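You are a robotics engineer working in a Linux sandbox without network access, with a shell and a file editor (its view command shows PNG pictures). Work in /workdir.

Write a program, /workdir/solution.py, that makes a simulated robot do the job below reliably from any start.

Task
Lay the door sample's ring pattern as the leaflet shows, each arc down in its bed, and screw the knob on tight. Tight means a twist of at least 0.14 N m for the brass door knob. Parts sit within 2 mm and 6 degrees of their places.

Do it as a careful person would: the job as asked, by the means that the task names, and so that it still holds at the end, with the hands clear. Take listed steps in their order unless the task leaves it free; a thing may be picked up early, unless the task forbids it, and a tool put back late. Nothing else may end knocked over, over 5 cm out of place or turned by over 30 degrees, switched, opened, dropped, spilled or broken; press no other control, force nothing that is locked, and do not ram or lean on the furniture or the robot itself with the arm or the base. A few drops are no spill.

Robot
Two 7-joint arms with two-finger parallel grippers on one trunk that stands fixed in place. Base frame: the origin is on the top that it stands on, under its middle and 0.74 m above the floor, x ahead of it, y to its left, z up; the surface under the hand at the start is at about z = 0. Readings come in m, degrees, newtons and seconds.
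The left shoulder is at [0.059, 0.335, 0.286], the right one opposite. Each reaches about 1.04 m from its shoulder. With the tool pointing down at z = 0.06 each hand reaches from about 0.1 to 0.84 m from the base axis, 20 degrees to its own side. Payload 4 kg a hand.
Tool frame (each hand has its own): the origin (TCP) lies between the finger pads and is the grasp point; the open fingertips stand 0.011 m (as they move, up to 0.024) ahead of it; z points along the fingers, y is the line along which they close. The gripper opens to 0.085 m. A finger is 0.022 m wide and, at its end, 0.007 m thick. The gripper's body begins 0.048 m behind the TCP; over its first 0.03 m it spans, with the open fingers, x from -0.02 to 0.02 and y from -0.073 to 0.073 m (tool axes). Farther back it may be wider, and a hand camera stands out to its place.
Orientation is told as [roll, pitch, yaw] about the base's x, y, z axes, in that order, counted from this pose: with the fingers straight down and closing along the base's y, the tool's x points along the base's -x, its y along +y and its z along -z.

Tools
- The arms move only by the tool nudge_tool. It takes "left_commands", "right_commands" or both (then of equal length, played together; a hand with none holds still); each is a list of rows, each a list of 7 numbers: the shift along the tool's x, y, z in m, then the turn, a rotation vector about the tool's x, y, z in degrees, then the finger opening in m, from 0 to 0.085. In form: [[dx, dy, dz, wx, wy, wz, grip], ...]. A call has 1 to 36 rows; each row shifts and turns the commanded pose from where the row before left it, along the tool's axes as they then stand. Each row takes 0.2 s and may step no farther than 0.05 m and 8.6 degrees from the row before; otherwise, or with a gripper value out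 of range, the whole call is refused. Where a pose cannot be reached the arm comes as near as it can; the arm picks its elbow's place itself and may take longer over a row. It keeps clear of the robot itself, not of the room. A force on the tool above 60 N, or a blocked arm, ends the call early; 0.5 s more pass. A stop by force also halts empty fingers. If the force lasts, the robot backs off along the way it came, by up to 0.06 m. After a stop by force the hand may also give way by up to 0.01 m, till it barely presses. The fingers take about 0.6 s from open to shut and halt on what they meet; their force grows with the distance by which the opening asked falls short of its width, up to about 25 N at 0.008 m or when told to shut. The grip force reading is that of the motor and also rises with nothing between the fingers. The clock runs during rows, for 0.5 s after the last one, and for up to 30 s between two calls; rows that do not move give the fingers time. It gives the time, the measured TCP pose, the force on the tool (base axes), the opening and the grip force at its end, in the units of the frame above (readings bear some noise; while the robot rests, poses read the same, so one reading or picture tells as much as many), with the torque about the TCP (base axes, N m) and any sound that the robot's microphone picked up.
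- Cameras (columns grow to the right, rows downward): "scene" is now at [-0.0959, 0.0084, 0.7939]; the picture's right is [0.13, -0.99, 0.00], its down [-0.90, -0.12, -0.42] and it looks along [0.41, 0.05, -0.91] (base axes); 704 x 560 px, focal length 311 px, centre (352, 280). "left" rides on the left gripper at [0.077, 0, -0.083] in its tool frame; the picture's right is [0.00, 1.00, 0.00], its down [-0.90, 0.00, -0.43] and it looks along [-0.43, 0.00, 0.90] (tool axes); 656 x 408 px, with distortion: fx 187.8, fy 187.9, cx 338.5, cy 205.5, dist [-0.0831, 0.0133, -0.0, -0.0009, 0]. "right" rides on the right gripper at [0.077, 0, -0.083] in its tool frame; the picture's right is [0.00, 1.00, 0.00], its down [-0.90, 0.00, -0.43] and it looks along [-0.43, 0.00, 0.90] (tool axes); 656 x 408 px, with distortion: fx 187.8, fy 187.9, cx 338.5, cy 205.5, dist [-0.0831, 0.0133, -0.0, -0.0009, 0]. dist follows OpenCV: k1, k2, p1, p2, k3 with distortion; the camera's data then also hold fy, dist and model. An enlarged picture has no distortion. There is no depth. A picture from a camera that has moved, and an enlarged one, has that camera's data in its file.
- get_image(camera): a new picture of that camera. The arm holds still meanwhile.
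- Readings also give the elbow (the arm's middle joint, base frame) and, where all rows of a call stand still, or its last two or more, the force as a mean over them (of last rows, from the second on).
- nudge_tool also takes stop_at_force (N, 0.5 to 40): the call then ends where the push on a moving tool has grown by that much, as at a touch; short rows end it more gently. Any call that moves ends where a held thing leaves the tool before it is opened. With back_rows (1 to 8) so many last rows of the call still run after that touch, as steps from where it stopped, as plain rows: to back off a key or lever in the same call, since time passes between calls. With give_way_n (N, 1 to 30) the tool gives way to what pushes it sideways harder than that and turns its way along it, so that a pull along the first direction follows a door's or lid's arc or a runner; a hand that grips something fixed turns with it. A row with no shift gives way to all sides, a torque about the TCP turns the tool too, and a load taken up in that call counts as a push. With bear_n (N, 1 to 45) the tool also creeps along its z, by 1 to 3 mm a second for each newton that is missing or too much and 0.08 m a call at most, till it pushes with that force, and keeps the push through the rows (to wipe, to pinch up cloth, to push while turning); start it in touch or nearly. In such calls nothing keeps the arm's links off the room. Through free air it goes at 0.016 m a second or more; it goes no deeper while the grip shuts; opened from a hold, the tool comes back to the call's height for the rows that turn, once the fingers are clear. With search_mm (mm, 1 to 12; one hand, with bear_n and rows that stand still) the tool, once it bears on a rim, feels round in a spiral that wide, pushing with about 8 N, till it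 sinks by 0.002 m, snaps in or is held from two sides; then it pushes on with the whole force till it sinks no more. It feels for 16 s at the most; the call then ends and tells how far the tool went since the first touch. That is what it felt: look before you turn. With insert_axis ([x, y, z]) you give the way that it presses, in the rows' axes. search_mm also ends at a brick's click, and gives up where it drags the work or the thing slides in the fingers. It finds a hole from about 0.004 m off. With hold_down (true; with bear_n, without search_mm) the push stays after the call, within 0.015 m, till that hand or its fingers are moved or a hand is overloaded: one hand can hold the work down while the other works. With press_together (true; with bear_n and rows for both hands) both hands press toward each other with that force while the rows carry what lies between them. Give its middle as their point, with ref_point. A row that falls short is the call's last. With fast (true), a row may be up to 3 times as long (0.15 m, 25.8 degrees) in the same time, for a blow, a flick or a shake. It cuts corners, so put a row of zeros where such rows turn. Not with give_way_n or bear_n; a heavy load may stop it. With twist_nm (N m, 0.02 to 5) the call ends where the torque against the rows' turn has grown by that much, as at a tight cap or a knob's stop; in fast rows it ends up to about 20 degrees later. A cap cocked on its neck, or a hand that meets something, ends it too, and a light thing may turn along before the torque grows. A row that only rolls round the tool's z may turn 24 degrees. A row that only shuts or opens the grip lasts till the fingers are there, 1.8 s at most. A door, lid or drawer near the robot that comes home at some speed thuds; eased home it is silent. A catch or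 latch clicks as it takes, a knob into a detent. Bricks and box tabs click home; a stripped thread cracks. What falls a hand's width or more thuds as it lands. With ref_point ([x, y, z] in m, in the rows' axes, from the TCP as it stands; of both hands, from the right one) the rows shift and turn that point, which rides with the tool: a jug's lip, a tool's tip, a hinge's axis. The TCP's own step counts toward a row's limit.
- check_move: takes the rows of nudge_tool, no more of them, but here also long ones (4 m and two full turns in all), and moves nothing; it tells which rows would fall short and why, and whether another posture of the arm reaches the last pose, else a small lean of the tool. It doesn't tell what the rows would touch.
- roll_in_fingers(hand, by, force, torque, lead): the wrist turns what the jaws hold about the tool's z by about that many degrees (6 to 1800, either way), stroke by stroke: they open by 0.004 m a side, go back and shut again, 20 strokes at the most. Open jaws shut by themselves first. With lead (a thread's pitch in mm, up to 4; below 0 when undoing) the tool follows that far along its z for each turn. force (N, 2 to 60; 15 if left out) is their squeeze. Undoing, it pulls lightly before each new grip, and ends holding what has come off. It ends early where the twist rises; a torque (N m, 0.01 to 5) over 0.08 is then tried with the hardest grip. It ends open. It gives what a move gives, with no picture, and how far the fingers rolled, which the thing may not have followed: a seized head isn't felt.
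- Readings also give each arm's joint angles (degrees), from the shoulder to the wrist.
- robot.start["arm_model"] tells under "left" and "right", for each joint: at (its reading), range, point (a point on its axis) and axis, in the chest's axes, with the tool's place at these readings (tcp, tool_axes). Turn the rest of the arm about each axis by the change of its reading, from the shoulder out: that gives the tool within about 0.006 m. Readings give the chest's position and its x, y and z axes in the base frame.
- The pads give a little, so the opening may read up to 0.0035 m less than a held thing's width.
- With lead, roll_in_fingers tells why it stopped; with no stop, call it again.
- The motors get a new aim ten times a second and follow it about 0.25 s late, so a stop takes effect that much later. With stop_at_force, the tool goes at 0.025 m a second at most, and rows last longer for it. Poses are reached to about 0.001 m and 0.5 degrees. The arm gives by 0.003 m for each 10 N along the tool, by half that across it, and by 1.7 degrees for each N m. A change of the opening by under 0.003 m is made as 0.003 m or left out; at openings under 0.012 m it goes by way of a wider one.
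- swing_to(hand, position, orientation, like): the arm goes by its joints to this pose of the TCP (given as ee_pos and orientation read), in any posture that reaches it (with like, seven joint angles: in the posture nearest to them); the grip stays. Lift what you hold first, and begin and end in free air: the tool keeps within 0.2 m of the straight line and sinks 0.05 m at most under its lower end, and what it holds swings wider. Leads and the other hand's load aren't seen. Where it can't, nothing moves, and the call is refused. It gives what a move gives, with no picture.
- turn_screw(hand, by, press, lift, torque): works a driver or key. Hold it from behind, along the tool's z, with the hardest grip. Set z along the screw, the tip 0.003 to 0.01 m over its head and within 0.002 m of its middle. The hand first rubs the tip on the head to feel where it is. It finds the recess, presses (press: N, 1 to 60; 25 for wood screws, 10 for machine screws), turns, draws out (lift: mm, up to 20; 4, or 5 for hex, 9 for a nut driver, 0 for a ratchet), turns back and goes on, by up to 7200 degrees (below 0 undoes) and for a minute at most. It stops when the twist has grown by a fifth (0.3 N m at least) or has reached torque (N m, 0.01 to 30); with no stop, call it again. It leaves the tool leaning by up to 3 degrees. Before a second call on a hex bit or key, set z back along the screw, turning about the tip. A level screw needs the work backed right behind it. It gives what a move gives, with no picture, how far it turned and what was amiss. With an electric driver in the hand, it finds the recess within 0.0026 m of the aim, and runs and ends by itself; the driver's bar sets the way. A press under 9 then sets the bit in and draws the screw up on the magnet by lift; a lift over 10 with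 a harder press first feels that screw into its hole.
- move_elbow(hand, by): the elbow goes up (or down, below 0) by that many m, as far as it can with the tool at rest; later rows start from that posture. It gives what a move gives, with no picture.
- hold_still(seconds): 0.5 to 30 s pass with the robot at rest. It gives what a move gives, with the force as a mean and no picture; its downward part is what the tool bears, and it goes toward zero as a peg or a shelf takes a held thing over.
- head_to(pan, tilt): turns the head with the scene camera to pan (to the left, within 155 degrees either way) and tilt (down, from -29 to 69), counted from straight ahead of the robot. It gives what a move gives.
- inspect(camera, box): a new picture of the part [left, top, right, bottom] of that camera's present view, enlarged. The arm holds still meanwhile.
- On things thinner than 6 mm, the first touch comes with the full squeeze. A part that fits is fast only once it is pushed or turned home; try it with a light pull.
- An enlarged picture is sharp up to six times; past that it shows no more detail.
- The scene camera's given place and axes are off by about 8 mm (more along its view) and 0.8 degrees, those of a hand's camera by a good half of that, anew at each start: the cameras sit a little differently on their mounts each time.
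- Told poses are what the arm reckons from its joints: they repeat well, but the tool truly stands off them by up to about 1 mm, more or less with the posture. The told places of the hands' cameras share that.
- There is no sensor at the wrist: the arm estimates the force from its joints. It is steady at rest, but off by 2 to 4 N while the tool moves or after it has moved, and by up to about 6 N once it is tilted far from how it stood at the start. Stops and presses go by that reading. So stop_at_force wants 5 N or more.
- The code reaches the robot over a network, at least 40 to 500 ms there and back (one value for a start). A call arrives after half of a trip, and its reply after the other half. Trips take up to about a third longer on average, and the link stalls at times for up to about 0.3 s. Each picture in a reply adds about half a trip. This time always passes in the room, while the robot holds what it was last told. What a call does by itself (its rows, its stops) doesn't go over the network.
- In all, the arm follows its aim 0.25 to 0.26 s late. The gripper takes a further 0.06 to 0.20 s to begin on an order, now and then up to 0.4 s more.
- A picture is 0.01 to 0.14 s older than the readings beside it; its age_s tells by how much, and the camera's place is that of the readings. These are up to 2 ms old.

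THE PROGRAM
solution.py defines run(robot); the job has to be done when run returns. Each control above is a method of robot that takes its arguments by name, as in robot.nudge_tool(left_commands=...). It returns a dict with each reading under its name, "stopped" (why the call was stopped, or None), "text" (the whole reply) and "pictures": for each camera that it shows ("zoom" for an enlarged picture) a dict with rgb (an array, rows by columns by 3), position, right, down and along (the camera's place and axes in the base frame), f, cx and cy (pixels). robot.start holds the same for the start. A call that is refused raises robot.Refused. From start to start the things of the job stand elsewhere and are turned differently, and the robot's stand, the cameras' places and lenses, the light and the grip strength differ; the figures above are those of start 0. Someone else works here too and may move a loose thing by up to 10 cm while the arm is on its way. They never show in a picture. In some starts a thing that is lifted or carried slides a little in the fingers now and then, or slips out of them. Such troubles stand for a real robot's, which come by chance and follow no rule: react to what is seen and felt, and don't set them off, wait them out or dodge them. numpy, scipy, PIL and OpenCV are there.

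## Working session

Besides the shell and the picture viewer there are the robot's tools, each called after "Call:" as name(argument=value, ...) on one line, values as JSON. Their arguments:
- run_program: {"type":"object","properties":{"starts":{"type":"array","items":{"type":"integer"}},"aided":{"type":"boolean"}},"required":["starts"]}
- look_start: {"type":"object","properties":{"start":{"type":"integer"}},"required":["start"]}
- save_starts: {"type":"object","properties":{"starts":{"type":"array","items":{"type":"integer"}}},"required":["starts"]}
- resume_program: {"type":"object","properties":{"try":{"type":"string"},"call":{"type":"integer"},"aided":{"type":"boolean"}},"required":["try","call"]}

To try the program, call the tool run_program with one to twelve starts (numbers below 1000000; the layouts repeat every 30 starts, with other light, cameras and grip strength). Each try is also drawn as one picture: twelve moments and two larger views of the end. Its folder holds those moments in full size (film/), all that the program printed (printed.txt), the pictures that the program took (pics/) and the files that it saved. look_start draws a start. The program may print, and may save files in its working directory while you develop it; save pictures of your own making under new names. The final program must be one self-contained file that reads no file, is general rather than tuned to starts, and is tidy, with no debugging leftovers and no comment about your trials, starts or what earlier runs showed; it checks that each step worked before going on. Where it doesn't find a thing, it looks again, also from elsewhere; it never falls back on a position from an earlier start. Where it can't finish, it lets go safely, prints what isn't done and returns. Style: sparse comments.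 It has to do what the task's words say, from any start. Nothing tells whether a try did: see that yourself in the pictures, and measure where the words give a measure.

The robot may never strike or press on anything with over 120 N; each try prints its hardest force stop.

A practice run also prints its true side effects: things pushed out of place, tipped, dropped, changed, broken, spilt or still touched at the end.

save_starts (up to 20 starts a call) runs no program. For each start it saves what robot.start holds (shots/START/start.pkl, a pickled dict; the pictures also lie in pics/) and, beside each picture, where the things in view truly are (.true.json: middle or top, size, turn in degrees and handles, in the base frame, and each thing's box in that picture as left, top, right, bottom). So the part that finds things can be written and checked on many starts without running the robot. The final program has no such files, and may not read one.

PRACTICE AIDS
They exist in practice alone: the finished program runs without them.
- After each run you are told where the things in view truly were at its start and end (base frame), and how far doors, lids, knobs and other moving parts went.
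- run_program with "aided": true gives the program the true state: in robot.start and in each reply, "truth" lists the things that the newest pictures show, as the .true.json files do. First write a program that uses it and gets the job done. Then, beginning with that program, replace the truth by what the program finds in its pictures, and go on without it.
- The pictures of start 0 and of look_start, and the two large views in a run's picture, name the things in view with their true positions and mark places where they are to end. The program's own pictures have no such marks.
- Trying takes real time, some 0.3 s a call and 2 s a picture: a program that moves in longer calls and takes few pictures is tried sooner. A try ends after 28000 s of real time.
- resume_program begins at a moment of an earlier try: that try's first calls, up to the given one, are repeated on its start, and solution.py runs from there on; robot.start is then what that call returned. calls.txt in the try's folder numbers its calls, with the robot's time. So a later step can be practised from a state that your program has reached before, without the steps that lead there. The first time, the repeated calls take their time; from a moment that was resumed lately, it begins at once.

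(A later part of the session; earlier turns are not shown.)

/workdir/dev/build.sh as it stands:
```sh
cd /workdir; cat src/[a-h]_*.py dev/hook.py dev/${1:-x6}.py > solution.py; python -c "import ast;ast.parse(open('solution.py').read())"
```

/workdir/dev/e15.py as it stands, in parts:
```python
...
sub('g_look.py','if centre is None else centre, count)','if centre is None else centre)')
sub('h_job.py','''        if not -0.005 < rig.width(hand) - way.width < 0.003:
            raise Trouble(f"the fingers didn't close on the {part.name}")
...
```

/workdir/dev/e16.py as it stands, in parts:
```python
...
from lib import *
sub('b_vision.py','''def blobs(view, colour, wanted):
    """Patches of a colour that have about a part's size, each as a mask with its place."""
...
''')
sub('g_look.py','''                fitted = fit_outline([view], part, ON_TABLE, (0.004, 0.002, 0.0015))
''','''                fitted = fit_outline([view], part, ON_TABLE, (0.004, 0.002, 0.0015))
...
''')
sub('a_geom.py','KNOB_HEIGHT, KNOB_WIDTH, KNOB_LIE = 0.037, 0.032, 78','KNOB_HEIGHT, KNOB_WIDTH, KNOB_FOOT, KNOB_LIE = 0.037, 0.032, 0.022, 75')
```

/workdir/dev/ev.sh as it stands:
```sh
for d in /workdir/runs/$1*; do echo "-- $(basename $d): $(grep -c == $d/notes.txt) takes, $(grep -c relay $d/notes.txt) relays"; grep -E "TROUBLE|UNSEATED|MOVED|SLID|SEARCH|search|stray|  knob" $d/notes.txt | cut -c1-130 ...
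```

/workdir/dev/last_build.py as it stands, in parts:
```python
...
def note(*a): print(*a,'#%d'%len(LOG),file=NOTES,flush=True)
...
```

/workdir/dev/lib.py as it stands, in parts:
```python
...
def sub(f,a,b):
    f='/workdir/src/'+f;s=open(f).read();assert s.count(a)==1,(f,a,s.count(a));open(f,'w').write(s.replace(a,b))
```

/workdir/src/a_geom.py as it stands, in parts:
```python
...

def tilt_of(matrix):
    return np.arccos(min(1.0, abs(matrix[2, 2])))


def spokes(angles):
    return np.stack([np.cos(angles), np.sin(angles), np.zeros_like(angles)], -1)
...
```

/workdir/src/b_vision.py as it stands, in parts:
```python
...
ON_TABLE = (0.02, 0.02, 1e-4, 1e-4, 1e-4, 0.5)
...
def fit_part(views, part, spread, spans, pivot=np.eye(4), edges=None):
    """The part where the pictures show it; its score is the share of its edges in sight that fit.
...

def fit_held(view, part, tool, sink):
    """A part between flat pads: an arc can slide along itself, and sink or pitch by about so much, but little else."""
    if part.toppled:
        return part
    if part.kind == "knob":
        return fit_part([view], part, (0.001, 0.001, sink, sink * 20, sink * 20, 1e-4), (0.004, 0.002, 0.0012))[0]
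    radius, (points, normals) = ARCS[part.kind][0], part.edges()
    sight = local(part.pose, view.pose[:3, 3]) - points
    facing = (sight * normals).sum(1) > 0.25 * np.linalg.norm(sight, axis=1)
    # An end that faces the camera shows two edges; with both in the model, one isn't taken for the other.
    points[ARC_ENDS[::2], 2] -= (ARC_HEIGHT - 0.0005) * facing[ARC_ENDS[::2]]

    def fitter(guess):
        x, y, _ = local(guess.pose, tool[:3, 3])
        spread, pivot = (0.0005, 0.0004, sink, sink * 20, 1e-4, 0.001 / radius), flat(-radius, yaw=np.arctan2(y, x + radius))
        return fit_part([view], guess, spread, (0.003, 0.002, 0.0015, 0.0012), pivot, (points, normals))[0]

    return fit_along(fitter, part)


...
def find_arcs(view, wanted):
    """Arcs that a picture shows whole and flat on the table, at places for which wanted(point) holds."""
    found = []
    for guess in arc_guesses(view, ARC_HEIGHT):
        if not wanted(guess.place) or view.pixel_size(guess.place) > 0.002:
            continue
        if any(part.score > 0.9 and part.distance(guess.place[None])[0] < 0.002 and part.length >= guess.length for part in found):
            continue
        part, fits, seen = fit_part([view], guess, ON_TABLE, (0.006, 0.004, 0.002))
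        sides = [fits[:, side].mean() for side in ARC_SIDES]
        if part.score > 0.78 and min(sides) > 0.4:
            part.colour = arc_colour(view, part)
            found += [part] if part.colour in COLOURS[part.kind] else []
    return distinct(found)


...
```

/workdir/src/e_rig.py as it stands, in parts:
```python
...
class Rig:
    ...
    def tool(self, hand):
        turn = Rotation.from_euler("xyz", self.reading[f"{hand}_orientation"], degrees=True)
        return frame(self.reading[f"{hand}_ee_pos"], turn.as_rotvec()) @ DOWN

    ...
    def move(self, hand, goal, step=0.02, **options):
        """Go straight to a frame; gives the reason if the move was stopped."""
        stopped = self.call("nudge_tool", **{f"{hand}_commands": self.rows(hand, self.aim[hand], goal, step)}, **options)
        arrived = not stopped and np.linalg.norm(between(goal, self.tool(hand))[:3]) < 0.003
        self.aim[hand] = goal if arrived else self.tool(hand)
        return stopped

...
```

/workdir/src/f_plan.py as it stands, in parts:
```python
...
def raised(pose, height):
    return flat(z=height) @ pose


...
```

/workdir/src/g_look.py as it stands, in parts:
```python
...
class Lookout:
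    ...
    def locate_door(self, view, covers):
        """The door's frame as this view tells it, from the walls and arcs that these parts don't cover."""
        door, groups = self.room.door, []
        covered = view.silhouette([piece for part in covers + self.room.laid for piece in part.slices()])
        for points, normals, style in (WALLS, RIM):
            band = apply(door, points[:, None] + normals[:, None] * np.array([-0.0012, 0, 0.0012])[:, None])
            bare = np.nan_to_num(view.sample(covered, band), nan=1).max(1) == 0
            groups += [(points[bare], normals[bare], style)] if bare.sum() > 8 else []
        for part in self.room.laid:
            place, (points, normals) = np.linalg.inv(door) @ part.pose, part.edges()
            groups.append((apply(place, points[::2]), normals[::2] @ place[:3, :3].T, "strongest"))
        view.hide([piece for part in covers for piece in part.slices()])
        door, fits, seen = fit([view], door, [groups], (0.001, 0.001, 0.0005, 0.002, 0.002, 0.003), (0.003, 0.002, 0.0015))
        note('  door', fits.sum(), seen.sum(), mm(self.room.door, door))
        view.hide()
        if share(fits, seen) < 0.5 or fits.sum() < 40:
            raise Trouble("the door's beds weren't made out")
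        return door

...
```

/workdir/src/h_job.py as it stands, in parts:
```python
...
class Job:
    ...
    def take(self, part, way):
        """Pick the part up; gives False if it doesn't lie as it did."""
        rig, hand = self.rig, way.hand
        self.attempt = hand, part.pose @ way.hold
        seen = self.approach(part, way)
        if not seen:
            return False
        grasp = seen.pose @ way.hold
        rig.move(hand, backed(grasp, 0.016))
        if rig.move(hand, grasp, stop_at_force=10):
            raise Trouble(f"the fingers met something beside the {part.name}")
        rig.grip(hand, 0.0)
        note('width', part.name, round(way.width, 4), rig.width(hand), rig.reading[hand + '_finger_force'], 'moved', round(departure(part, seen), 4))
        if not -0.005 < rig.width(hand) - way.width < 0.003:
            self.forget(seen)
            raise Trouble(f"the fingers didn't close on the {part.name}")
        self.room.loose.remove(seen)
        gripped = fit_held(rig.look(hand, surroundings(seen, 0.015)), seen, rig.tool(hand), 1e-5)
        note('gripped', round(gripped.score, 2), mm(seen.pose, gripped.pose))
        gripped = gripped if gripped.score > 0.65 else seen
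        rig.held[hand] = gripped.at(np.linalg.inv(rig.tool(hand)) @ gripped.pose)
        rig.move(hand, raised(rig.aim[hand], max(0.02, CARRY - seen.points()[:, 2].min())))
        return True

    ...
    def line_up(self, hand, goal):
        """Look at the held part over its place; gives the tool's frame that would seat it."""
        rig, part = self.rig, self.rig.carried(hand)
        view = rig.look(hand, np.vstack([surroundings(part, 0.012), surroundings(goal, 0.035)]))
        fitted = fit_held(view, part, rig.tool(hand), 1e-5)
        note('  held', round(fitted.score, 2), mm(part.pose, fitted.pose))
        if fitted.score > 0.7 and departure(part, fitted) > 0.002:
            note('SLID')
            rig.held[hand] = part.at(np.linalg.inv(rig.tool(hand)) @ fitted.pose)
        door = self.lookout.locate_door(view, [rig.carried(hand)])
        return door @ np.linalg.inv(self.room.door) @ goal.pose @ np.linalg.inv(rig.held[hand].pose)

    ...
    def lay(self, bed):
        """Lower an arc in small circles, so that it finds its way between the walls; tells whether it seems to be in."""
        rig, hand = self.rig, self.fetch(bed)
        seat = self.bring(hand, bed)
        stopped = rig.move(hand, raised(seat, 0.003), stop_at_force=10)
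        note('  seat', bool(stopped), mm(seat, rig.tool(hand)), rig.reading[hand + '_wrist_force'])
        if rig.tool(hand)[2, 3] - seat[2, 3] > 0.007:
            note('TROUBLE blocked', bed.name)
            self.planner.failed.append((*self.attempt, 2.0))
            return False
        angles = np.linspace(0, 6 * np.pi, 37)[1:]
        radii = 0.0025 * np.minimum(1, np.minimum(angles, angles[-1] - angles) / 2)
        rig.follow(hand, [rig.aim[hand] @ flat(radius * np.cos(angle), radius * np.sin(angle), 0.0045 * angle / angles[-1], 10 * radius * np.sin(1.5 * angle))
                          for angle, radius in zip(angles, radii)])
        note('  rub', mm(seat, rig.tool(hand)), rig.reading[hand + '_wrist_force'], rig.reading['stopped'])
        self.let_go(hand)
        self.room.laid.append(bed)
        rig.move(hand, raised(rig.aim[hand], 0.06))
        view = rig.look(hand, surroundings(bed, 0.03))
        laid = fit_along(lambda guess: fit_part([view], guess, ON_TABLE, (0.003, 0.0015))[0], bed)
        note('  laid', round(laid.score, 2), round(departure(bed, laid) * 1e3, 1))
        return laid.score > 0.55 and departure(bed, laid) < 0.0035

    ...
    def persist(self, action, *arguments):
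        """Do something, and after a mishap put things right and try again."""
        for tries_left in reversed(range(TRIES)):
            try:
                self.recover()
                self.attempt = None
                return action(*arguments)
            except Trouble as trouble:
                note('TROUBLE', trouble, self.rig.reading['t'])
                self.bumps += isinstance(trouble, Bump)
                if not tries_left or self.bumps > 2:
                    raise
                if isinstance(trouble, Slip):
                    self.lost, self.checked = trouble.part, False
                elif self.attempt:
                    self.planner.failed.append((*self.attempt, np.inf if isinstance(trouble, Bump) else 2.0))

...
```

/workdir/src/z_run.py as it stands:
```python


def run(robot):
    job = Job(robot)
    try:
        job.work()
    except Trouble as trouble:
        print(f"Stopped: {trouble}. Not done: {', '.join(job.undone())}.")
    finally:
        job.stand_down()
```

View /workdir/v/leaflets.png

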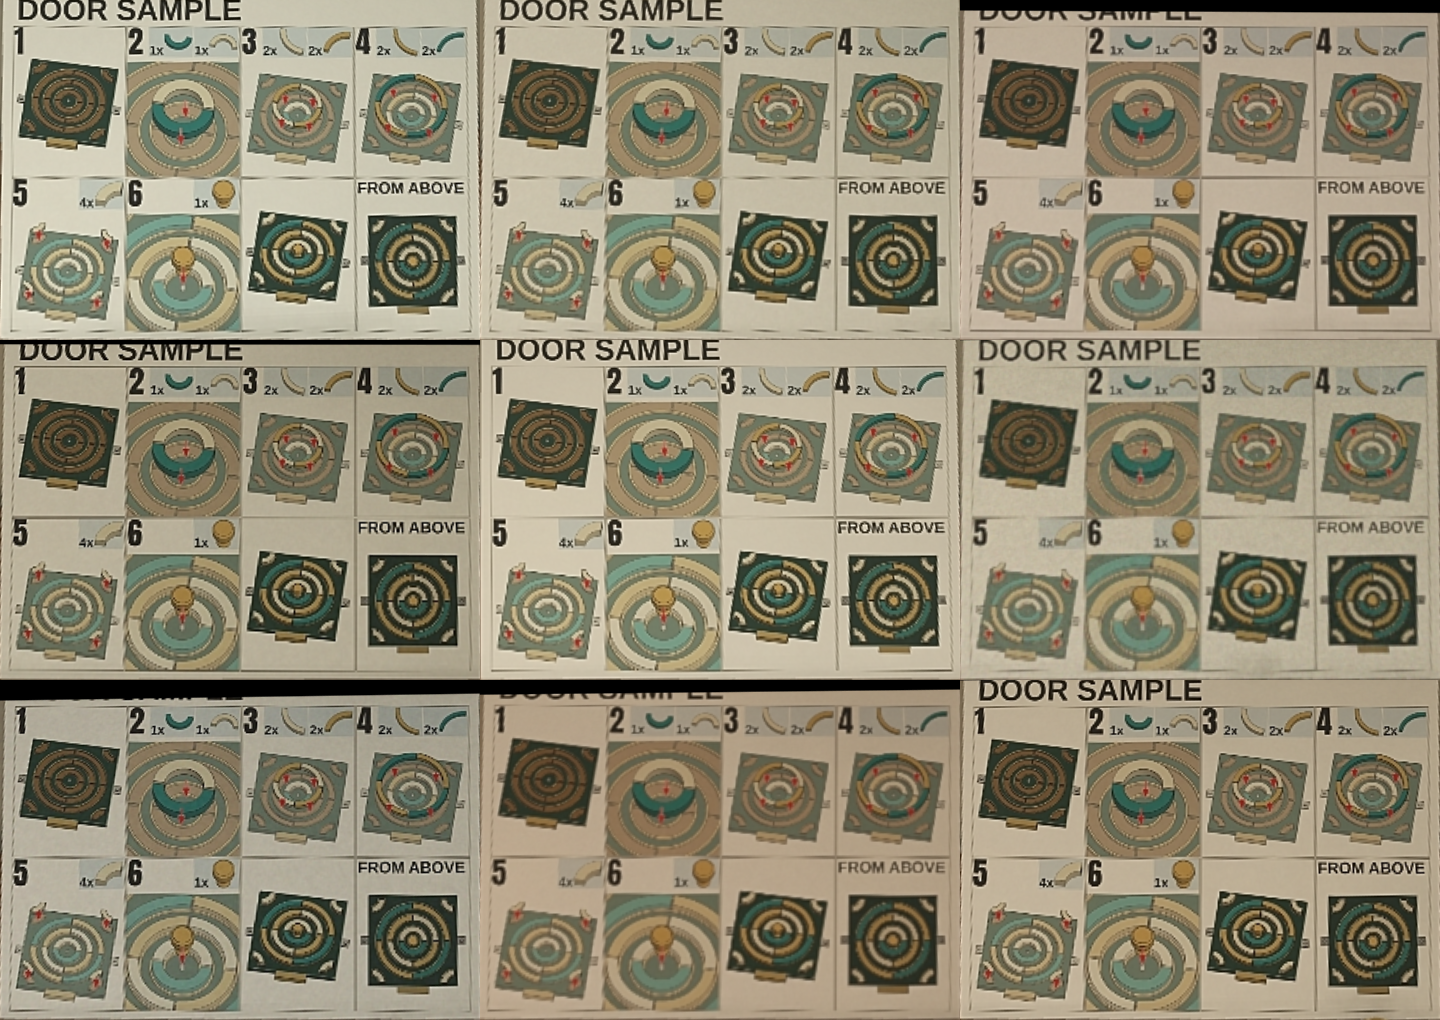

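```bash
cd /workdir; grep -n "fit_held(" src/*.py; for d in runs/0[1-3]*; do [ -f $d/notes.txt ] && awk -v d=$d '/^==/{p=$2" "$3" "$4} /held/{h=$0} /SLID/{ if (p ~ /knob/) print d, p, h}' $d/notes.txt; done | head
cat > dev/e17.py <<'E'
from lib import sub
sub('g_look.py','fits.sum() < 40:','fits.sum() < 28:')
sub('b_vision.py','''def fit_held(view, part, tool, sink):
    """A part between flat pads: an arc can slide along itself, and sink or pitch by about so much, but little else."""''','''def fit_held(view, part, tool):
    """A part between flat pads: an arc can slide along itself, but little else."""''')
sub('b_vision.py','(0.001, 0.001, sink, sink * 20, sink * 20, 1e-4)','(0.001, 0.001, 1e-5, 2e-4, 2e-4, 1e-4)')
sub('b_vision.py','(0.0005, 0.0004, sink, sink * 20, 1e-4, 0.001 / radius)','(0.0005, 0.0004, 1e-5, 2e-4, 1e-4, 0.001 / radius)')
sub('h_job.py','seen, rig.tool(hand), 1e-5)','seen, rig.tool(hand))')
sub('h_job.py','part, rig.tool(hand), 1e-5)','part, rig.tool(hand))')
sub('h_job.py','''        stopped = rig.move(hand, raised(seat, 0.003), stop_at_force=10)
        note('  seat', bool(stopped), ''','''        rig.move(hand, raised(seat, 0.003), stop_at_force=10)
        note('  seat', bool(rig.reading['stopped']), ''')
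sub('z_run.py','except Trouble as trouble:','except Exception as trouble:')
E
cd dev; python e17.py; cd ..
cat > dev/final.sh <<'E'
cd /workdir; cat src/[a-h]_*.py src/z_run.py | grep -v '^ *note(' > ${1:-solution.py}
python - ${1:-solution.py} <<'P'
import ast,sys,re,collections
s=open(sys.argv[1]).read();t=ast.parse(s)
words=collections.Counter(re.findall(r'\w+',s))
names=set()
for n in ast.walk(t):
    if isinstance(n,(ast.FunctionDef,ast.ClassDef)): names.add(n.name)
    if isinstance(n,ast.Name) and isinstance(n.ctx,ast.Store): names.add(n.id)
    if isinstance(n,ast.alias): names.add((n.asname or n.name).split('.')[0])
    if isinstance(n,ast.arg): names.add(n.arg)
print('once:',[n for n in names if words[n]<2])
for f in ast.walk(t):
    if isinstance(f,ast.FunctionDef):
        st={n.id for n in ast.walk(f) if isinstance(n,ast.Name) and isinstance(n.ctx,ast.Store)}|{a.arg for a in f.args.args}
        ld={n.id for n in ast.walk(f) if isinstance(n,ast.Name) and isinstance(n.ctx,ast.Load)}
        if st-ld-{'_','self'}: print('unused in',f.name,st-ld-{'_','self'})
print(len(s.splitlines()),'lines; longest',max(map(len,s.splitlines())),'; note/mm/open:',words['note'],words['mm'],len(re.findall(r'\bopen\(',s)),words['truth'])
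P
E
sh dev/final.sh /tmp/final.py; python -c "
import glob,json,collections,pickle
print(collections.Counter(l.split('brass door knob middle')[0][:0] for l in []))"; grep -h "" runs/031_start60/printed.txt | head
```

```text
src/b_vision.py:186:def fit_held(view, part, tool, sink):
src/h_job.py:62:        gripped = fit_held(rig.look(hand, surroundings(seen, 0.015)), seen, rig.tool(hand), 1e-5)
src/h_job.py:112:        fitted = fit_held(view, part, rig.tool(hand), 1e-5)
once: ['tilt_of', 'run']
unused in find_arcs {'seen'}
1763 lines; longest 158 ; note/mm/open: 0 0 0 0
Counter()
```

```bash
cd /workdir; cat > dev/e18.py <<'E'
from lib import sub
t='''def tilt_of(matrix):
    return np.arccos(min(1.0, abs(matrix[2, 2])))


'''
sub('a_geom.py',t,'')
open('/workdir/dev/hook.py','a').write(t.rstrip()+'\n')
sub('b_vision.py','part, fits, seen = fit_part([view], guess, ON_TABLE, (0.006, 0.004, 0.002))','part, fits, _ = fit_part([view], guess, ON_TABLE, (0.006, 0.004, 0.002))')
E
cd dev; python e18.py; cd ..; sh dev/final.sh /tmp/final.py; for n in 120 130 140; do awk -v n=$n 'length>n' /tmp/final.py | wc -l; done; which black ruff yapf autopep8; sh dev/build.sh x6
```

```text
once: ['run']
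1759 lines; longest 158 ; note/mm/open: 0 0 0 0
52
19
4which: no black in (/usr/local/sbin:/usr/local/bin:/usr/sbin:/usr/bin:/sbin:/bin)
which: no ruff in (/usr/local/sbin:/usr/local/bin:/usr/sbin:/usr/bin:/sbin:/bin)
which: no yapf in (/usr/local/sbin:/usr/local/bin:/usr/sbin:/usr/bin:/sbin:/bin)
which: no autopep8 in (/usr/local/sbin:/usr/local/bin:/usr/sbin:/usr/bin:/sbin:/bin)
```

Call:
run_program(starts=[66,67,68,69,70,71,72,73,74,75], aided=true)

```text
start 66: the program ran to its end; ended at 905 s after 450 calls; force stops 0; side effects: none; picture: runs/032_start66/film.png
truly, at the start (base frame, m): cream inner arc middle [0.213, -0.353, 0.007], turned 141.0 degrees; teal inner arc middle [0.364, -0.379, 0.007], turned -49.0 degrees; gold middle arc middle [0.347, -0.518, 0.007], turned 143.0 degrees; cream middle arc middle [0.395, -0.277, 0.007], turned 1.0 degrees; gold middle arc middle [0.093, -0.239, 0.007], turned 166.0 degrees; cream middle arc middle [0.539, -0.377, 0.007], turned -46.0 degrees; teal outer arc middle [0.361, 0.433, 0.007], turned 11.0 degrees; gold outer arc middle [0.191, 0.374, 0.007], turned 56.0 degrees; teal outer arc middle [0.495, 0.241, 0.007], turned 177.0 degrees; gold outer arc middle [0.256, 0.151, 0.007], turned -159.0 degrees; cream corner arc middle [0.297, 0.235, 0.007], turned -31.0 degrees; cream corner arc middle [0.376, 0.237, 0.007], turned 141.0 degrees; cream corner arc middle [0.138, 0.235, 0.007], turned -29.0 degrees; cream corner arc middle [0.354, 0.349, 0.007], turned 84.0 degrees; brass door knob middle [0.119, -0.127, 0.019], turned -149.0 degrees; door sample leaflet middle [0.582, -0.059, 0.133], turned -96.0 degrees
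truly, at the end (base frame, m): cream inner arc middle [0.331, -0.05, 0.025], turned -90.0 degrees; teal inner arc middle [0.288, -0.05, 0.025], turned 89.0 degrees; gold middle arc middle [0.351, -0.009, 0.025], turned -45.0 degrees; cream middle arc middle [0.268, -0.009, 0.025], turned 45.0 degrees; gold middle arc middle [0.269, -0.092, 0.025], turned 135.0 degrees; cream middle arc middle [0.351, -0.091, 0.025], turned -135.0 degrees; teal outer arc middle [0.371, 0.011, 0.025], turned -45.0 degrees; gold outer arc middle [0.249, 0.012, 0.025], turned 45.0 degrees; teal outer arc middle [0.249, -0.112, 0.025], turned 135.0 degrees; gold outer arc middle [0.372, -0.111, 0.025], turned -135.0 degrees; cream corner arc middle [0.209, -0.151, 0.025], turned -45.0 degrees; cream corner arc middle [0.411, 0.051, 0.025], turned 135.0 degrees; cream corner arc middle [0.209, 0.05, 0.025], turned -136.0 degrees; cream corner arc middle [0.411, -0.15, 0.025], turned 44.0 degrees; brass door knob middle [0.31, -0.05, 0.037], turned -23.0 degrees

start 67: the program ran to its end; ended at 1073 s after 517 calls; force stops 0; side effects: none; picture: runs/032_start67/film.png
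truly, at the start (base frame, m): cream inner arc middle [0.158, -0.355, 0.007], turned -67.0 degrees; teal inner arc middle [0.408, -0.149, 0.007], turned 171.0 degrees; gold middle arc middle [0.258, -0.144, 0.007], turned -141.0 degrees; cream middle arc middle [0.153, 0.025, 0.007], turned -58.0 degrees; gold middle arc middle [0.452, -0.332, 0.007], turned 164.0 degrees; cream middle arc middle [0.516, -0.058, 0.007], turned 105.0 degrees; teal outer arc middle [0.241, 0.325, 0.007], turned -96.0 degrees; gold outer arc middle [0.394, 0.374, 0.007], turned -101.0 degrees; teal outer arc middle [0.493, 0.336, 0.007], turned 76.0 degrees; gold outer arc middle [0.604, 0.425, 0.007], turned -78.0 degrees; cream corner arc middle [0.284, 0.475, 0.007], turned 105.0 degrees; cream corner arc middle [0.165, 0.343, 0.007], turned 178.0 degrees; cream corner arc middle [0.227, 0.542, 0.007], turned 146.0 degrees; cream corner arc middle [0.144, 0.473, 0.007], turned -131.0 degrees; brass door knob middle [0.306, -0.277, 0.019], turned 161.0 degrees; door sample leaflet middle [0.659, 0.1, 0.133], turned -90.0 degrees
truly, at the end (base frame, m): cream inner arc middle [0.381, 0.1, 0.025], turned -90.0 degrees; teal inner arc middle [0.339, 0.1, 0.025], turned 90.0 degrees; gold middle arc middle [0.401, 0.142, 0.025], turned -45.0 degrees; cream middle arc middle [0.319, 0.142, 0.025], turned 45.0 degrees; gold middle arc middle [0.319, 0.059, 0.025], turned 135.0 degrees; cream middle arc middle [0.401, 0.059, 0.025], turned -135.0 degrees; teal outer arc middle [0.421, 0.161, 0.025], turned -45.0 degrees; gold outer arc middle [0.299, 0.161, 0.025], turned 45.0 degrees; teal outer arc middle [0.299, 0.039, 0.025], turned 135.0 degrees; gold outer arc middle [0.421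, 0.039, 0.025], turned -135.0 degrees; cream corner arc middle [0.461, -0.001, 0.025], turned 45.0 degrees; cream corner arc middle [0.259, 0.201, 0.025], turned -136.0 degrees; cream corner arc middle [0.461, 0.201, 0.025], turned 136.0 degrees; cream corner arc middle [0.259, 0.0, 0.025], turned -44.0 degrees; brass door knob middle [0.36, 0.1, 0.037], turned 71.0 degrees

start 68: the program ran to its end; ended at 946 s after 406 calls; force stops 0; side effects: none; picture: runs/032_start68/film.png
truly, at the start (base frame, m): cream inner arc middle [0.115, -0.067, 0.007], turned -71.0 degrees; teal inner arc middle [0.148, -0.207, 0.007], turned -34.0 degrees; gold middle arc middle [0.51, 0.024, 0.007], turned -96.0 degrees; cream middle arc middle [0.247, -0.352, 0.007], turned 10.0 degrees; gold middle arc middle [0.465, -0.295, 0.007], turned -101.0 degrees; cream middle arc middle [0.33, -0.216, 0.007], turned 174.0 degrees; teal outer arc middle [0.161, 0.211, 0.007], turned 84.0 degrees; gold outer arc middle [0.404, 0.44, 0.007], turned 81.0 degrees; teal outer arc middle [0.45, 0.237, 0.007], turned -85.0 degrees; gold outer arc middle [0.278, 0.294, 0.007], turned -111.0 degrees; cream corner arc middle [0.573, 0.298, 0.007], turned -82.0 degrees; cream corner arc middle [0.596, 0.447, 0.007], turned 59.0 degrees; cream corner arc middle [0.522, 0.446, 0.007], turned -175.0 degrees; brass door knob middle [0.383, -0.144, 0.019], turned -142.0 degrees; door sample leaflet middle [0.65, 0.01, 0.133], turned -88.0 degrees
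truly, at the end (base frame, m): cream inner arc middle [0.381, 0.0, 0.025], turned -90.0 degrees; teal inner arc middle [0.339, 0.0, 0.025], turned 90.0 degrees; gold middle arc middle [0.319, -0.041, 0.025], turned 135.0 degrees; cream middle arc middle [0.319, 0.041, 0.025], turned 45.0 degrees; gold middle arc middle [0.401, 0.042, 0.025], turned -45.0 degrees; cream middle arc middle [0.401, -0.041, 0.025], turned -135.0 degrees; teal outer arc middle [0.299, -0.061, 0.025], turned 135.0 degrees; gold outer arc middle [0.421, -0.061, 0.025], turned -135.0 degrees; teal outer arc middle [0.422, 0.061, 0.025], turned -45.0 degrees; gold outer arc middle [0.299, 0.061, 0.025], turned 45.0 degrees; cream corner arc middle [0.259, 0.101, 0.025], turned -134.0 degrees; cream corner arc middle [0.259, -0.101, 0.025], turned -45.0 degrees; cream corner arc middle [0.461, -0.101, 0.025], turned 45.0 degrees; cream corner arc middle [0.461, 0.102, 0.025], turned 135.0 degrees; brass door knob middle [0.36, 0.0, 0.037], turned -6.0 degrees

start 69: the program ran to its end; ended at 436 s after 250 calls; force stops 0; side effects: none; picture: runs/032_start69/film.png
truly, at the start (base frame, m): cream inner arc middle [0.188, -0.452, 0.007], turned -82.0 degrees; teal inner arc middle [0.469, -0.583, 0.007], turned 100.0 degrees; gold middle arc middle [0.101, -0.128, 0.007], turned 82.0 degrees; cream middle arc middle [0.278, -0.372, 0.007], turned 109.0 degrees; gold middle arc middle [0.358, -0.537, 0.007], turned 113.0 degrees; cream middle arc middle [0.431, -0.359, 0.007], turned -140.0 degrees; teal outer arc middle [0.118, 0.018, 0.007], turned 105.0 degrees; gold outer arc middle [0.471, -0.064, 0.007], turned -93.0 degrees; teal outer arc middle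 [0.623, 0.182, 0.007], turned 53.0 degrees; gold outer arc middle [0.244, 0.344, 0.007], turned 27.0 degrees; cream corner arc middle [0.436, 0.267, 0.007], turned -8.0 degrees; cream corner arc middle [0.345, 0.176, 0.007], turned 132.0 degrees; cream corner arc middle [0.24, 0.054, 0.007], turned -164.0 degrees; cream corner arc middle [0.162, 0.181, 0.007], turned -24.0 degrees; door sample leaflet middle [0.615, -0.144, 0.133], turned -89.0 degrees
truly, at the end (base frame, m): cream inner arc middle [0.331, -0.15, 0.025], turned -90.0 degrees; teal inner arc middle [0.289, -0.15, 0.025], turned 90.0 degrees; gold middle arc middle [0.269, -0.192, 0.025], turned 135.0 degrees; cream middle arc middle [0.269, -0.109, 0.025], turned 45.0 degrees; gold middle arc middle [0.351, -0.109, 0.025], turned -46.0 degrees; cream middle arc middle [0.351, -0.191, 0.025], turned -135.0 degrees; teal outer arc middle [0.249, -0.211, 0.025], turned 135.0 degrees; gold outer arc middle [0.371, -0.211, 0.025], turned -135.0 degrees; teal outer arc middle [0.372, -0.088, 0.025], turned -45.0 degrees; gold outer arc middle [0.244, 0.344, 0.007], turned 27.0 degrees; cream corner arc middle [0.436, 0.267, 0.007], turned -8.0 degrees; cream corner arc middle [0.345, 0.176, 0.007], turned 132.0 degrees; cream corner arc middle [0.24, 0.054, 0.007], turned -164.0 degrees; cream corner arc middle [0.162, 0.181, 0.007], turned -24.0 degrees
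Stopped: no free way for the left arm. Not done: lay 1 teal outer arc, lay 1 gold outer arc, lay 4 cream corner arc, screw the knob on tight.

start 70: the program ran to its end; ended at 1130 s after 463 calls; force stops 0; side effects: none; picture: runs/032_start70/film.png
truly, at the start (base frame, m): cream inner arc middle [0.116, -0.19, 0.007], turned -52.0 degrees; teal inner arc middle [0.402, -0.528, 0.007], turned 0.0 degrees; cream middle arc middle [0.227, -0.471, 0.007], turned 6.0 degrees; gold middle arc middle [0.343, -0.44, 0.007], turned -90.0 degrees; cream middle arc middle [0.526, -0.593, 0.007], turned -20.0 degrees; teal outer arc middle [0.195, 0.1, 0.007], turned 14.0 degrees; gold outer arc middle [0.345, 0.052, 0.007], turned -107.0 degrees; teal outer arc middle [0.465, 0.099, 0.007], turned -80.0 degrees; gold outer arc middle [0.61, 0.208, 0.007], turned 15.0 degrees; cream corner arc middle [0.18, -0.09, 0.007], turned 30.0 degrees; cream corner arc middle [0.439, 0.24, 0.007], turned 104.0 degrees; cream corner arc middle [0.355, 0.243, 0.007], turned 67.0 degrees; cream corner arc middle [0.171, 0.185, 0.007], turned -14.0 degrees; brass door knob middle [0.508, -0.274, 0.019], turned 131.0 degrees; door sample leaflet middle [0.652, -0.219, 0.133], turned -92.0 degrees
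truly, at the end (base frame, m): cream inner arc middle [0.381, -0.2, 0.025], turned -90.0 degrees; teal inner arc middle [0.339, -0.2, 0.025], turned 89.0 degrees; gold middle arc middle [0.319, -0.241, 0.025], turned 135.0 degrees; cream middle arc middle [0.319, -0.159, 0.025], turned 45.0 degrees; gold middle arc middle [0.401, -0.159, 0.025], turned -45.0 degrees; cream middle arc middle [0.401, -0.241, 0.025], turned -135.0 degrees; teal outer arc middle [0.421, -0.139, 0.025], turned -45.0 degrees; gold outer arc middle [0.421, -0.262, 0.025], turned -135.0 degrees; teal outer arc middle [0.298, -0.261, 0.025], turned 135.0 degrees; gold outer arc middle [0.299, -0.139, 0.025], turned 45.0 degrees; cream corner arc middle [0.259, -0.301, 0.025], turned -44.0 degrees; cream corner arc middle [0.461, -0.099, 0.025], turned 135.0 degrees; cream corner arc middle [0.461, -0.301, 0.025], turned 46.0 degrees; cream corner arc middle [0.259, -0.099, 0.025], turned -134.0 degrees; brass door knob middle [0.36, -0.2, 0.037], turned -3.0 degrees

start 71: the program ran to its end; ended at 1056 s after 434 calls; force stops 0; side effects: none; picture: runs/032_start71/film.png
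truly, at the start (base frame, m): cream inner arc middle [0.272, -0.418, 0.007], turned -18.0 degrees; teal inner arc middle [0.461, -0.312, 0.007], turned -151.0 degrees; gold middle arc middle [0.44, -0.21, 0.007], turned -32.0 degrees; cream middle arc middle [0.102, -0.205, 0.007], turned -108.0 degrees; gold middle arc middle [0.182, -0.154, 0.007], turned 112.0 degrees; cream middle arc middle [0.325, -0.32, 0.007], turned 147.0 degrees; teal outer arc middle [0.352, 0.439, 0.007], turned 75.0 degrees; gold outer arc middle [0.434, 0.297, 0.007], turned -89.0 degrees; teal outer arc middle [0.493, 0.255, 0.007], turned -89.0 degrees; gold outer arc middle [0.139, 0.214, 0.007], turned 90.0 degrees; cream corner arc middle [0.303, 0.204, 0.007], turned -86.0 degrees; cream corner arc middle [0.248, 0.521, 0.007], turned -73.0 degrees; cream corner arc middle [0.172, 0.37, 0.007], turned 87.0 degrees; cream corner arc middle [0.467, 0.461, 0.007], turned 77.0 degrees; brass door knob middle [0.312, -0.14, 0.019], turned -8.0 degrees; door sample leaflet middle [0.65, 0.025, 0.133], turned -89.0 degrees
truly, at the end (base frame, m): cream inner arc middle [0.381, 0.0, 0.025], turned -90.0 degrees; teal inner arc middle [0.339, 0.0, 0.025], turned 90.0 degrees; gold middle arc middle [0.402, 0.041, 0.025], turned -45.0 degrees; cream middle arc middle [0.319, 0.041, 0.025], turned 45.0 degrees; gold middle arc middle [0.319, -0.041, 0.025], turned 135.0 degrees; cream middle arc middle [0.401, -0.041, 0.025], turned -135.0 degrees; teal outer arc middle [0.299, -0.061, 0.025], turned 135.0 degrees; gold outer arc middle [0.421, -0.062, 0.025], turned -135.0 degrees; teal outer arc middle [0.422, 0.061, 0.025], turned -45.0 degrees; gold outer arc middle [0.299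, 0.062, 0.025], turned 45.0 degrees; cream corner arc middle [0.461, 0.101, 0.025], turned 134.0 degrees; cream corner arc middle [0.259, -0.101, 0.025], turned -44.0 degrees; cream corner arc middle [0.259, 0.101, 0.025], turned -134.0 degrees; cream corner arc middle [0.461, -0.101, 0.025], turned 44.0 degrees; brass door knob middle [0.36, 0.0, 0.037], turned 134.0 degrees

start 72: the program ran to its end; ended at 1053 s after 430 calls; force stops 0; side effects: none; picture: runs/032_start72/film.png
truly, at the start (base frame, m): cream inner arc middle [0.325, -0.398, 0.007], turned -89.0 degrees; teal inner arc middle [0.169, -0.286, 0.007], turned 100.0 degrees; gold middle arc middle [0.148, -0.166, 0.007], turned 121.0 degrees; cream middle arc middle [0.127, -0.044, 0.007], turned -19.0 degrees; gold middle arc middle [0.305, -0.261, 0.007], turned -113.0 degrees; cream middle arc middle [0.416, -0.245, 0.007], turned 54.0 degrees; teal outer arc middle [0.104, 0.191, 0.007], turned -176.0 degrees; gold outer arc middle [0.413, 0.268, 0.007], turned -89.0 degrees; teal outer arc middle [0.57, 0.336, 0.007], turned -166.0 degrees; gold outer arc middle [0.285, 0.227, 0.007], turned -71.0 degrees; cream corner arc middle [0.216, 0.45, 0.007], turned 112.0 degrees; cream corner arc middle [0.181, 0.091, 0.007], turned -87.0 degrees; cream corner arc middle [0.32, 0.368, 0.007], turned 116.0 degrees; cream corner arc middle [0.44, 0.406, 0.007], turned 136.0 degrees; brass door knob middle [0.488, -0.367, 0.019], turned -17.0 degrees; door sample leaflet middle [0.654, 0.038, 0.133], turned -89.0 degrees
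truly, at the end (base frame, m): cream inner arc middle [0.381, 0.0, 0.025], turned -90.0 degrees; teal inner arc middle [0.339, 0.0, 0.025], turned 90.0 degrees; gold middle arc middle [0.319, -0.041, 0.025], turned 135.0 degrees; cream middle arc middle [0.402, -0.041, 0.025], turned -135.0 degrees; gold middle arc middle [0.401, 0.041, 0.025], turned -45.0 degrees; cream middle arc middle [0.319, 0.041, 0.025], turned 45.0 degrees; teal outer arc middle [0.421, 0.061, 0.025], turned -45.0 degrees; gold outer arc middle [0.299, 0.061, 0.025], turned 45.0 degrees; teal outer arc middle [0.299, -0.061, 0.025], turned 135.0 degrees; gold outer arc middle [0.422, -0.061, 0.025], turned -135.0 degrees; cream corner arc middle [0.259, 0.101, 0.025], turned -135.0 degrees; cream corner arc middle [0.461, -0.101, 0.025], turned 44.0 degrees; cream corner arc middle [0.259, -0.101, 0.025], turned -45.0 degrees; cream corner arc middle [0.461, 0.101, 0.025], turned 135.0 degrees; brass door knob middle [0.36, 0.0, 0.037], turned -118.0 degrees

start 73: the program ran to its end; ended at 1008 s after 453 calls; force stops 0; side effects: none; picture: runs/032_start73/film.png
truly, at the start (base frame, m): cream inner arc middle [0.049, -0.099, 0.007], turned -164.0 degrees; teal inner arc middle [0.579, -0.442, 0.007], turned -11.0 degrees; gold middle arc middle [0.32, -0.244, 0.007], turned -67.0 degrees; cream middle arc middle [0.157, -0.171, 0.007], turned 7.0 degrees; gold middle arc middle [0.203, -0.296, 0.007], turned 129.0 degrees; cream middle arc middle [0.365, -0.379, 0.007], turned 172.0 degrees; teal outer arc middle [0.248, 0.216, 0.007], turned -91.0 degrees; gold outer arc middle [0.424, 0.239, 0.007], turned -84.0 degrees; teal outer arc middle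 [0.577, 0.424, 0.007], turned -134.0 degrees; gold outer arc middle [0.343, 0.295, 0.007], turned -91.0 degrees; cream corner arc middle [0.361, 0.539, 0.007], turned -68.0 degrees; cream corner arc middle [0.157, 0.272, 0.007], turned -104.0 degrees; cream corner arc middle [0.197, 0.341, 0.007], turned -84.0 degrees; brass door knob middle [0.527, -0.111, 0.019], turned 67.0 degrees; door sample leaflet middle [0.663, 0.037, 0.133], turned -91.0 degrees
truly, at the end (base frame, m): cream inner arc middle [0.381, 0.0, 0.025], turned -90.0 degrees; teal inner arc middle [0.339, 0.0, 0.025], turned 89.0 degrees; gold middle arc middle [0.401, 0.041, 0.025], turned -45.0 degrees; cream middle arc middle [0.401, -0.041, 0.025], turned -135.0 degrees; gold middle arc middle [0.319, -0.041, 0.025], turned 135.0 degrees; cream middle arc middle [0.319, 0.041, 0.025], turned 45.0 degrees; teal outer arc middle [0.421, 0.061, 0.025], turned -45.0 degrees; gold outer arc middle [0.422, -0.061, 0.025], turned -135.0 degrees; teal outer arc middle [0.299, -0.061, 0.025], turned 135.0 degrees; gold outer arc middle [0.299, 0.062, 0.025], turned 45.0 degrees; cream corner arc middle [0.259, 0.101, 0.025], turned -136.0 degrees; cream corner arc middle [0.461, 0.102, 0.025], turned 135.0 degrees; cream corner arc middle [0.259, -0.101, 0.025], turned -46.0 degrees; cream corner arc middle [0.461, -0.101, 0.025], turned 45.0 degrees; brass door knob middle [0.36, 0.0, 0.037], turned 37.0 degrees

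start 74: the program ran to its end; ended at 1022 s after 482 calls; force stops 0; side effects: none; picture: runs/032_start74/film.png
truly, at the start (base frame, m): cream inner arc middle [0.229, -0.477, 0.007], turned -42.0 degrees; teal inner arc middle [0.48, -0.589, 0.007], turned 180.0 degrees; gold middle arc middle [0.155, -0.322, 0.007], turned 90.0 degrees; cream middle arc middle [0.369, -0.597, 0.007], turned 106.0 degrees; gold middle arc middle [0.332, -0.429, 0.007], turned -80.0 degrees; cream middle arc middle [0.421, -0.475, 0.007], turned 50.0 degrees; teal outer arc middle [0.09, -0.144, 0.007], turned -18.0 degrees; gold outer arc middle [0.402, 0.055, 0.007], turned -87.0 degrees; teal outer arc middle [0.474, 0.07, 0.007], turned -90.0 degrees; gold outer arc middle [0.296, 0.075, 0.007], turned -133.0 degrees; cream corner arc middle [0.148, 0.19, 0.007], turned 19.0 degrees; cream corner arc middle [0.102, 0.033, 0.007], turned -36.0 degrees; cream corner arc middle [0.557, 0.097, 0.007], turned 37.0 degrees; cream corner arc middle [0.317, 0.248, 0.007], turned -127.0 degrees; brass door knob middle [0.047, -0.433, 0.019], turned -106.0 degrees; door sample leaflet middle [0.661, -0.202, 0.133], turned -89.0 degrees
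truly, at the end (base frame, m): cream inner arc middle [0.381, -0.2, 0.025], turned -90.0 degrees; teal inner arc middle [0.339, -0.199, 0.025], turned 90.0 degrees; gold middle arc middle [0.319, -0.241, 0.025], turned 135.0 degrees; cream middle arc middle [0.401, -0.241, 0.025], turned -135.0 degrees; gold middle arc middle [0.401, -0.159, 0.025], turned -45.0 degrees; cream middle arc middle [0.319, -0.159, 0.025], turned 45.0 degrees; teal outer arc middle [0.299, -0.261, 0.025], turned 135.0 degrees; gold outer arc middle [0.422, -0.261, 0.025], turned -135.0 degrees; teal outer arc middle [0.421, -0.139, 0.025], turned -45.0 degrees; gold outer arc middle [0.299, -0.139, 0.025], turned 45.0 degrees; cream corner arc middle [0.461, -0.301, 0.025], turned 45.0 degrees; cream corner arc middle [0.259, -0.099, 0.025], turned -136.0 degrees; cream corner arc middle [0.461, -0.099, 0.025], turned 134.0 degrees; cream corner arc middle [0.259, -0.301, 0.025], turned -45.0 degrees; brass door knob middle [0.36, -0.2, 0.037], turned 66.0 degrees

start 75: the program ran to its end; ended at 1104 s after 493 calls; force stops 0; side effects: none; picture: runs/032_start75/film.png
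truly, at the start (base frame, m): cream inner arc middle [0.219, -0.366, 0.007], turned -16.0 degrees; teal inner arc middle [0.413, -0.272, 0.007], turned -28.0 degrees; gold middle arc middle [0.16, -0.082, 0.007], turned -46.0 degrees; cream middle arc middle [0.128, -0.217, 0.007], turned -111.0 degrees; gold middle arc middle [0.349, -0.123, 0.007], turned 43.0 degrees; cream middle arc middle [0.482, -0.122, 0.007], turned 73.0 degrees; teal outer arc middle [0.167, 0.235, 0.007], turned 74.0 degrees; gold outer arc middle [0.41, 0.433, 0.007], turned -96.0 degrees; teal outer arc middle [0.62, 0.402, 0.007], turned 24.0 degrees; gold outer arc middle [0.273, 0.377, 0.007], turned -172.0 degrees; cream corner arc middle [0.158, 0.401, 0.007], turned -120.0 degrees; cream corner arc middle [0.308, 0.567, 0.007], turned 109.0 degrees; cream corner arc middle [0.218, 0.503, 0.007], turned 24.0 degrees; cream corner arc middle [0.21, 0.587, 0.007], turned 170.0 degrees; brass door knob middle [0.54, -0.273, 0.019], turned 163.0 degrees; door sample leaflet middle [0.66, 0.106, 0.133], turned -89.0 degrees
truly, at the end (base frame, m): cream inner arc middle [0.381, 0.1, 0.025], turned -90.0 degrees; teal inner arc middle [0.339, 0.1, 0.025], turned 90.0 degrees; gold middle arc middle [0.401, 0.141, 0.025], turned -45.0 degrees; cream middle arc middle [0.319, 0.142, 0.025], turned 45.0 degrees; gold middle arc middle [0.319, 0.059, 0.025], turned 135.0 degrees; cream middle arc middle [0.401, 0.059, 0.025], turned -135.0 degrees; teal outer arc middle [0.299, 0.038, 0.025], turned 135.0 degrees; gold outer arc middle [0.421, 0.039, 0.025], turned -135.0 degrees; teal outer arc middle [0.421, 0.161, 0.025], turned -45.0 degrees; gold outer arc middle [0.299, 0.162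, 0.025], turned 45.0 degrees; cream corner arc middle [0.259, 0.201, 0.025], turned -135.0 degrees; cream corner arc middle [0.461, 0.201, 0.025], turned 135.0 degrees; cream corner arc middle [0.259, -0.001, 0.025], turned -45.0 degrees; cream corner arc middle [0.461, -0.001, 0.025], turned 45.0 degrees; brass door knob middle [0.36, 0.1, 0.037], turned -108.0 degrees
```

```bash
cd /workdir; sh dev/ev.sh 032 | cut -c1-400; tail -22 runs/032_start69/notes.txt | cut -c1-140; tail -22 runs/032_start69/calls.txt | cut -c1-230
```

```text
-- 032_start66: 19 takes, 3 relays
MOVED #32|SLID #36|  knob 0.87 0.2 0.0 0.3 -0.0 -0.7 0.0 #137
-- 032_start67: 20 takes, 3 relays
SLID #56|UNSEATED cream middle arc #65|search teal outer arc #87|TROUBLE the cream corner arc slipped out 713.6 #139|search cream corner arc #139|stray cream corner arc 0.98 [0.1945 0.1777 0.0132] 1 #143|  knob 0.81 0.0 -0.0 0.3 0.1 -0.3 -0.0 #166
-- 032_start68: 16 takes, 1 relays
SLID #46|SLID #67|  knob 0.87 0.0 0.0 0.2 -0.1 -0.1 -0.0 #126
-- 032_start69: 10 takes, 1 relays
TROUBLE blocked teal outer arc #78|TROUBLE no free way for the left arm 424.9 #78|TROUBLE no free way for the left arm 424.9 #78|TROUBLE no free way for the left arm 424.9 #78|TROUBLE no free way for the left arm 424.9 #78|TROUBLE no free way for the left arm 424.9 #78
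-- 032_start70: 19 takes, 1 relays
TROUBLE the gold middle arc slipped out 220.2 #32|search gold middle arc #32|stray gold middle arc 0.99 [ 0.3748 -0.4025  0.013 ] 1 #36|TROUBLE the gold middle arc slipped out 361.1 #55|search gold middle arc #55|stray gold middle arc 0.98 [ 0.3607 -0.6451  0.0128] 2 #59|TROUBLE the gold middle arc slipped out 397.0 #62|search gold middle arc #62|stray gold middle arc 1.0 [ 0.4061 -0.4935  0.0131]
-- 032_start71: 18 takes, 2 relays
MOVED #32|  knob 0.84 -0.1 -0.2 0.2 -0.0 -0.0 -0.0 #141
-- 032_start72: 18 takes, 2 relays
MOVED #54|SLID #86|  knob 0.82 -0.1 -0.0 0.2 0.6 -0.3 0.0 #137
-- 032_start73: 18 takes, 2 relays
SLID #45|TROUBLE the cream corner arc slipped out 614.1 #108|search cream corner arc #108|stray cream corner arc 0.93 [0.1673 0.1072 0.0136] 1 #112|  knob 0.86 0.0 -0.1 0.3 0.0 -0.1 0.0 #141
-- 032_start74: 19 takes, 3 relays
SLID #18|UNSEATED teal inner arc #27|  knob 0.84 -0.1 -0.1 0.3 -0.1 -0.2 -0.0 #148
-- 032_start75: 20 takes, 2 relays
TROUBLE the cream inner arc slipped out 127.4 #22|search cream inner arc #22|stray cream inner arc 0.9 [ 0.353  -0.2385  0.0126] 1 #26|SLID #80|SLID #81|TROUBLE blocked teal outer arc #81|TROUBLE the gold outer arc slipped out 552.9 #95|search gold outer arc #95|stray gold outer arc 0.98 [0.2813 0.336  0.0131] 0 #99|  knob 0.86 0.2 -0.1 0.2 -0.1 -0.3 -0.0 #154
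gripped 0.75 0.4 -0.4 -0.0 -0.0 0.0 -0.3 #70
  held 0.81 0.2 0.3 -0.0 -0.0 0.0 -0.0 #71
  door 363 465 0.8 0.0 -0.3 -0.0 -0.0 -0.1 #71
  held 0.85 -0.1 0.5 -0.0 -0.0 0.0 0.1 #72
  door 329 426 0.8 0.2 -0.3 -0.1 0.0 -0.1 #72
  seat False -0.3 -0.0 -3.0 0.1 0.1 0.2 [-0.7, -2.0, 1.1] #72
  rub -0.3 -0.1 -0.4 -0.1 0.1 0.1 [-1.3, -2.2, 2.5] None #72
  laid 0.84 1.3 #73
== teal outer arc left 3.2 direct 0 False 403.3 #73
width teal outer arc 0.0157 0.0152 25.8 moved 0.007 #75
gripped 0.94 0.2 -5.6 0.0 0.0 0.0 -3.2 #76
  held 1.0 0.8 0.5 0.0 -0.0 -0.0 0.1 #77
  door 233 257 0.5 -0.5 -0.4 0.2 0.2 -0.0 #77
  held 1.0 0.1 0.4 0.0 0.0 -0.0 0.2 #78
  door 184 206 0.5 -0.1 -1.1 0.1 0.2 0.0 #78
  seat False 0.7 0.1 -8.3 0.1 0.2 0.1 [-1.6, 1.9, 7.2] #78
TROUBLE blocked teal outer arc #78
TROUBLE no free way for the left arm 424.9 #78
TROUBLE no free way for the left arm 424.9 #78
TROUBLE no free way for the left arm 424.9 #78
TROUBLE no free way for the left arm 424.9 #78
TROUBLE no free way for the left arm 424.9 #78
229 407.5 s swing_to
230 409.9 s swing_to
231 410.1 s inspect
232 411.7 s nudge_tool
233 412.0 s inspect
234 413.0 s nudge_tool
235 414.3 s nudge_tool
236 415.5 s nudge_tool
237 415.6 s inspect
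238 417.0 s nudge_tool
239 419.1 s swing_to
240 421.2 s swing_to
241 421.3 s inspect
242 422.2 s nudge_tool
243 422.4 s inspect
244 423.8 s nudge_tool
245 424.9 s nudge_tool
246 428.4 s nudge_tool
247 429.9 s nudge_tool
248 431.1 s nudge_tool
249 433.5 s swing_to
250 435.9 s swing_to
```

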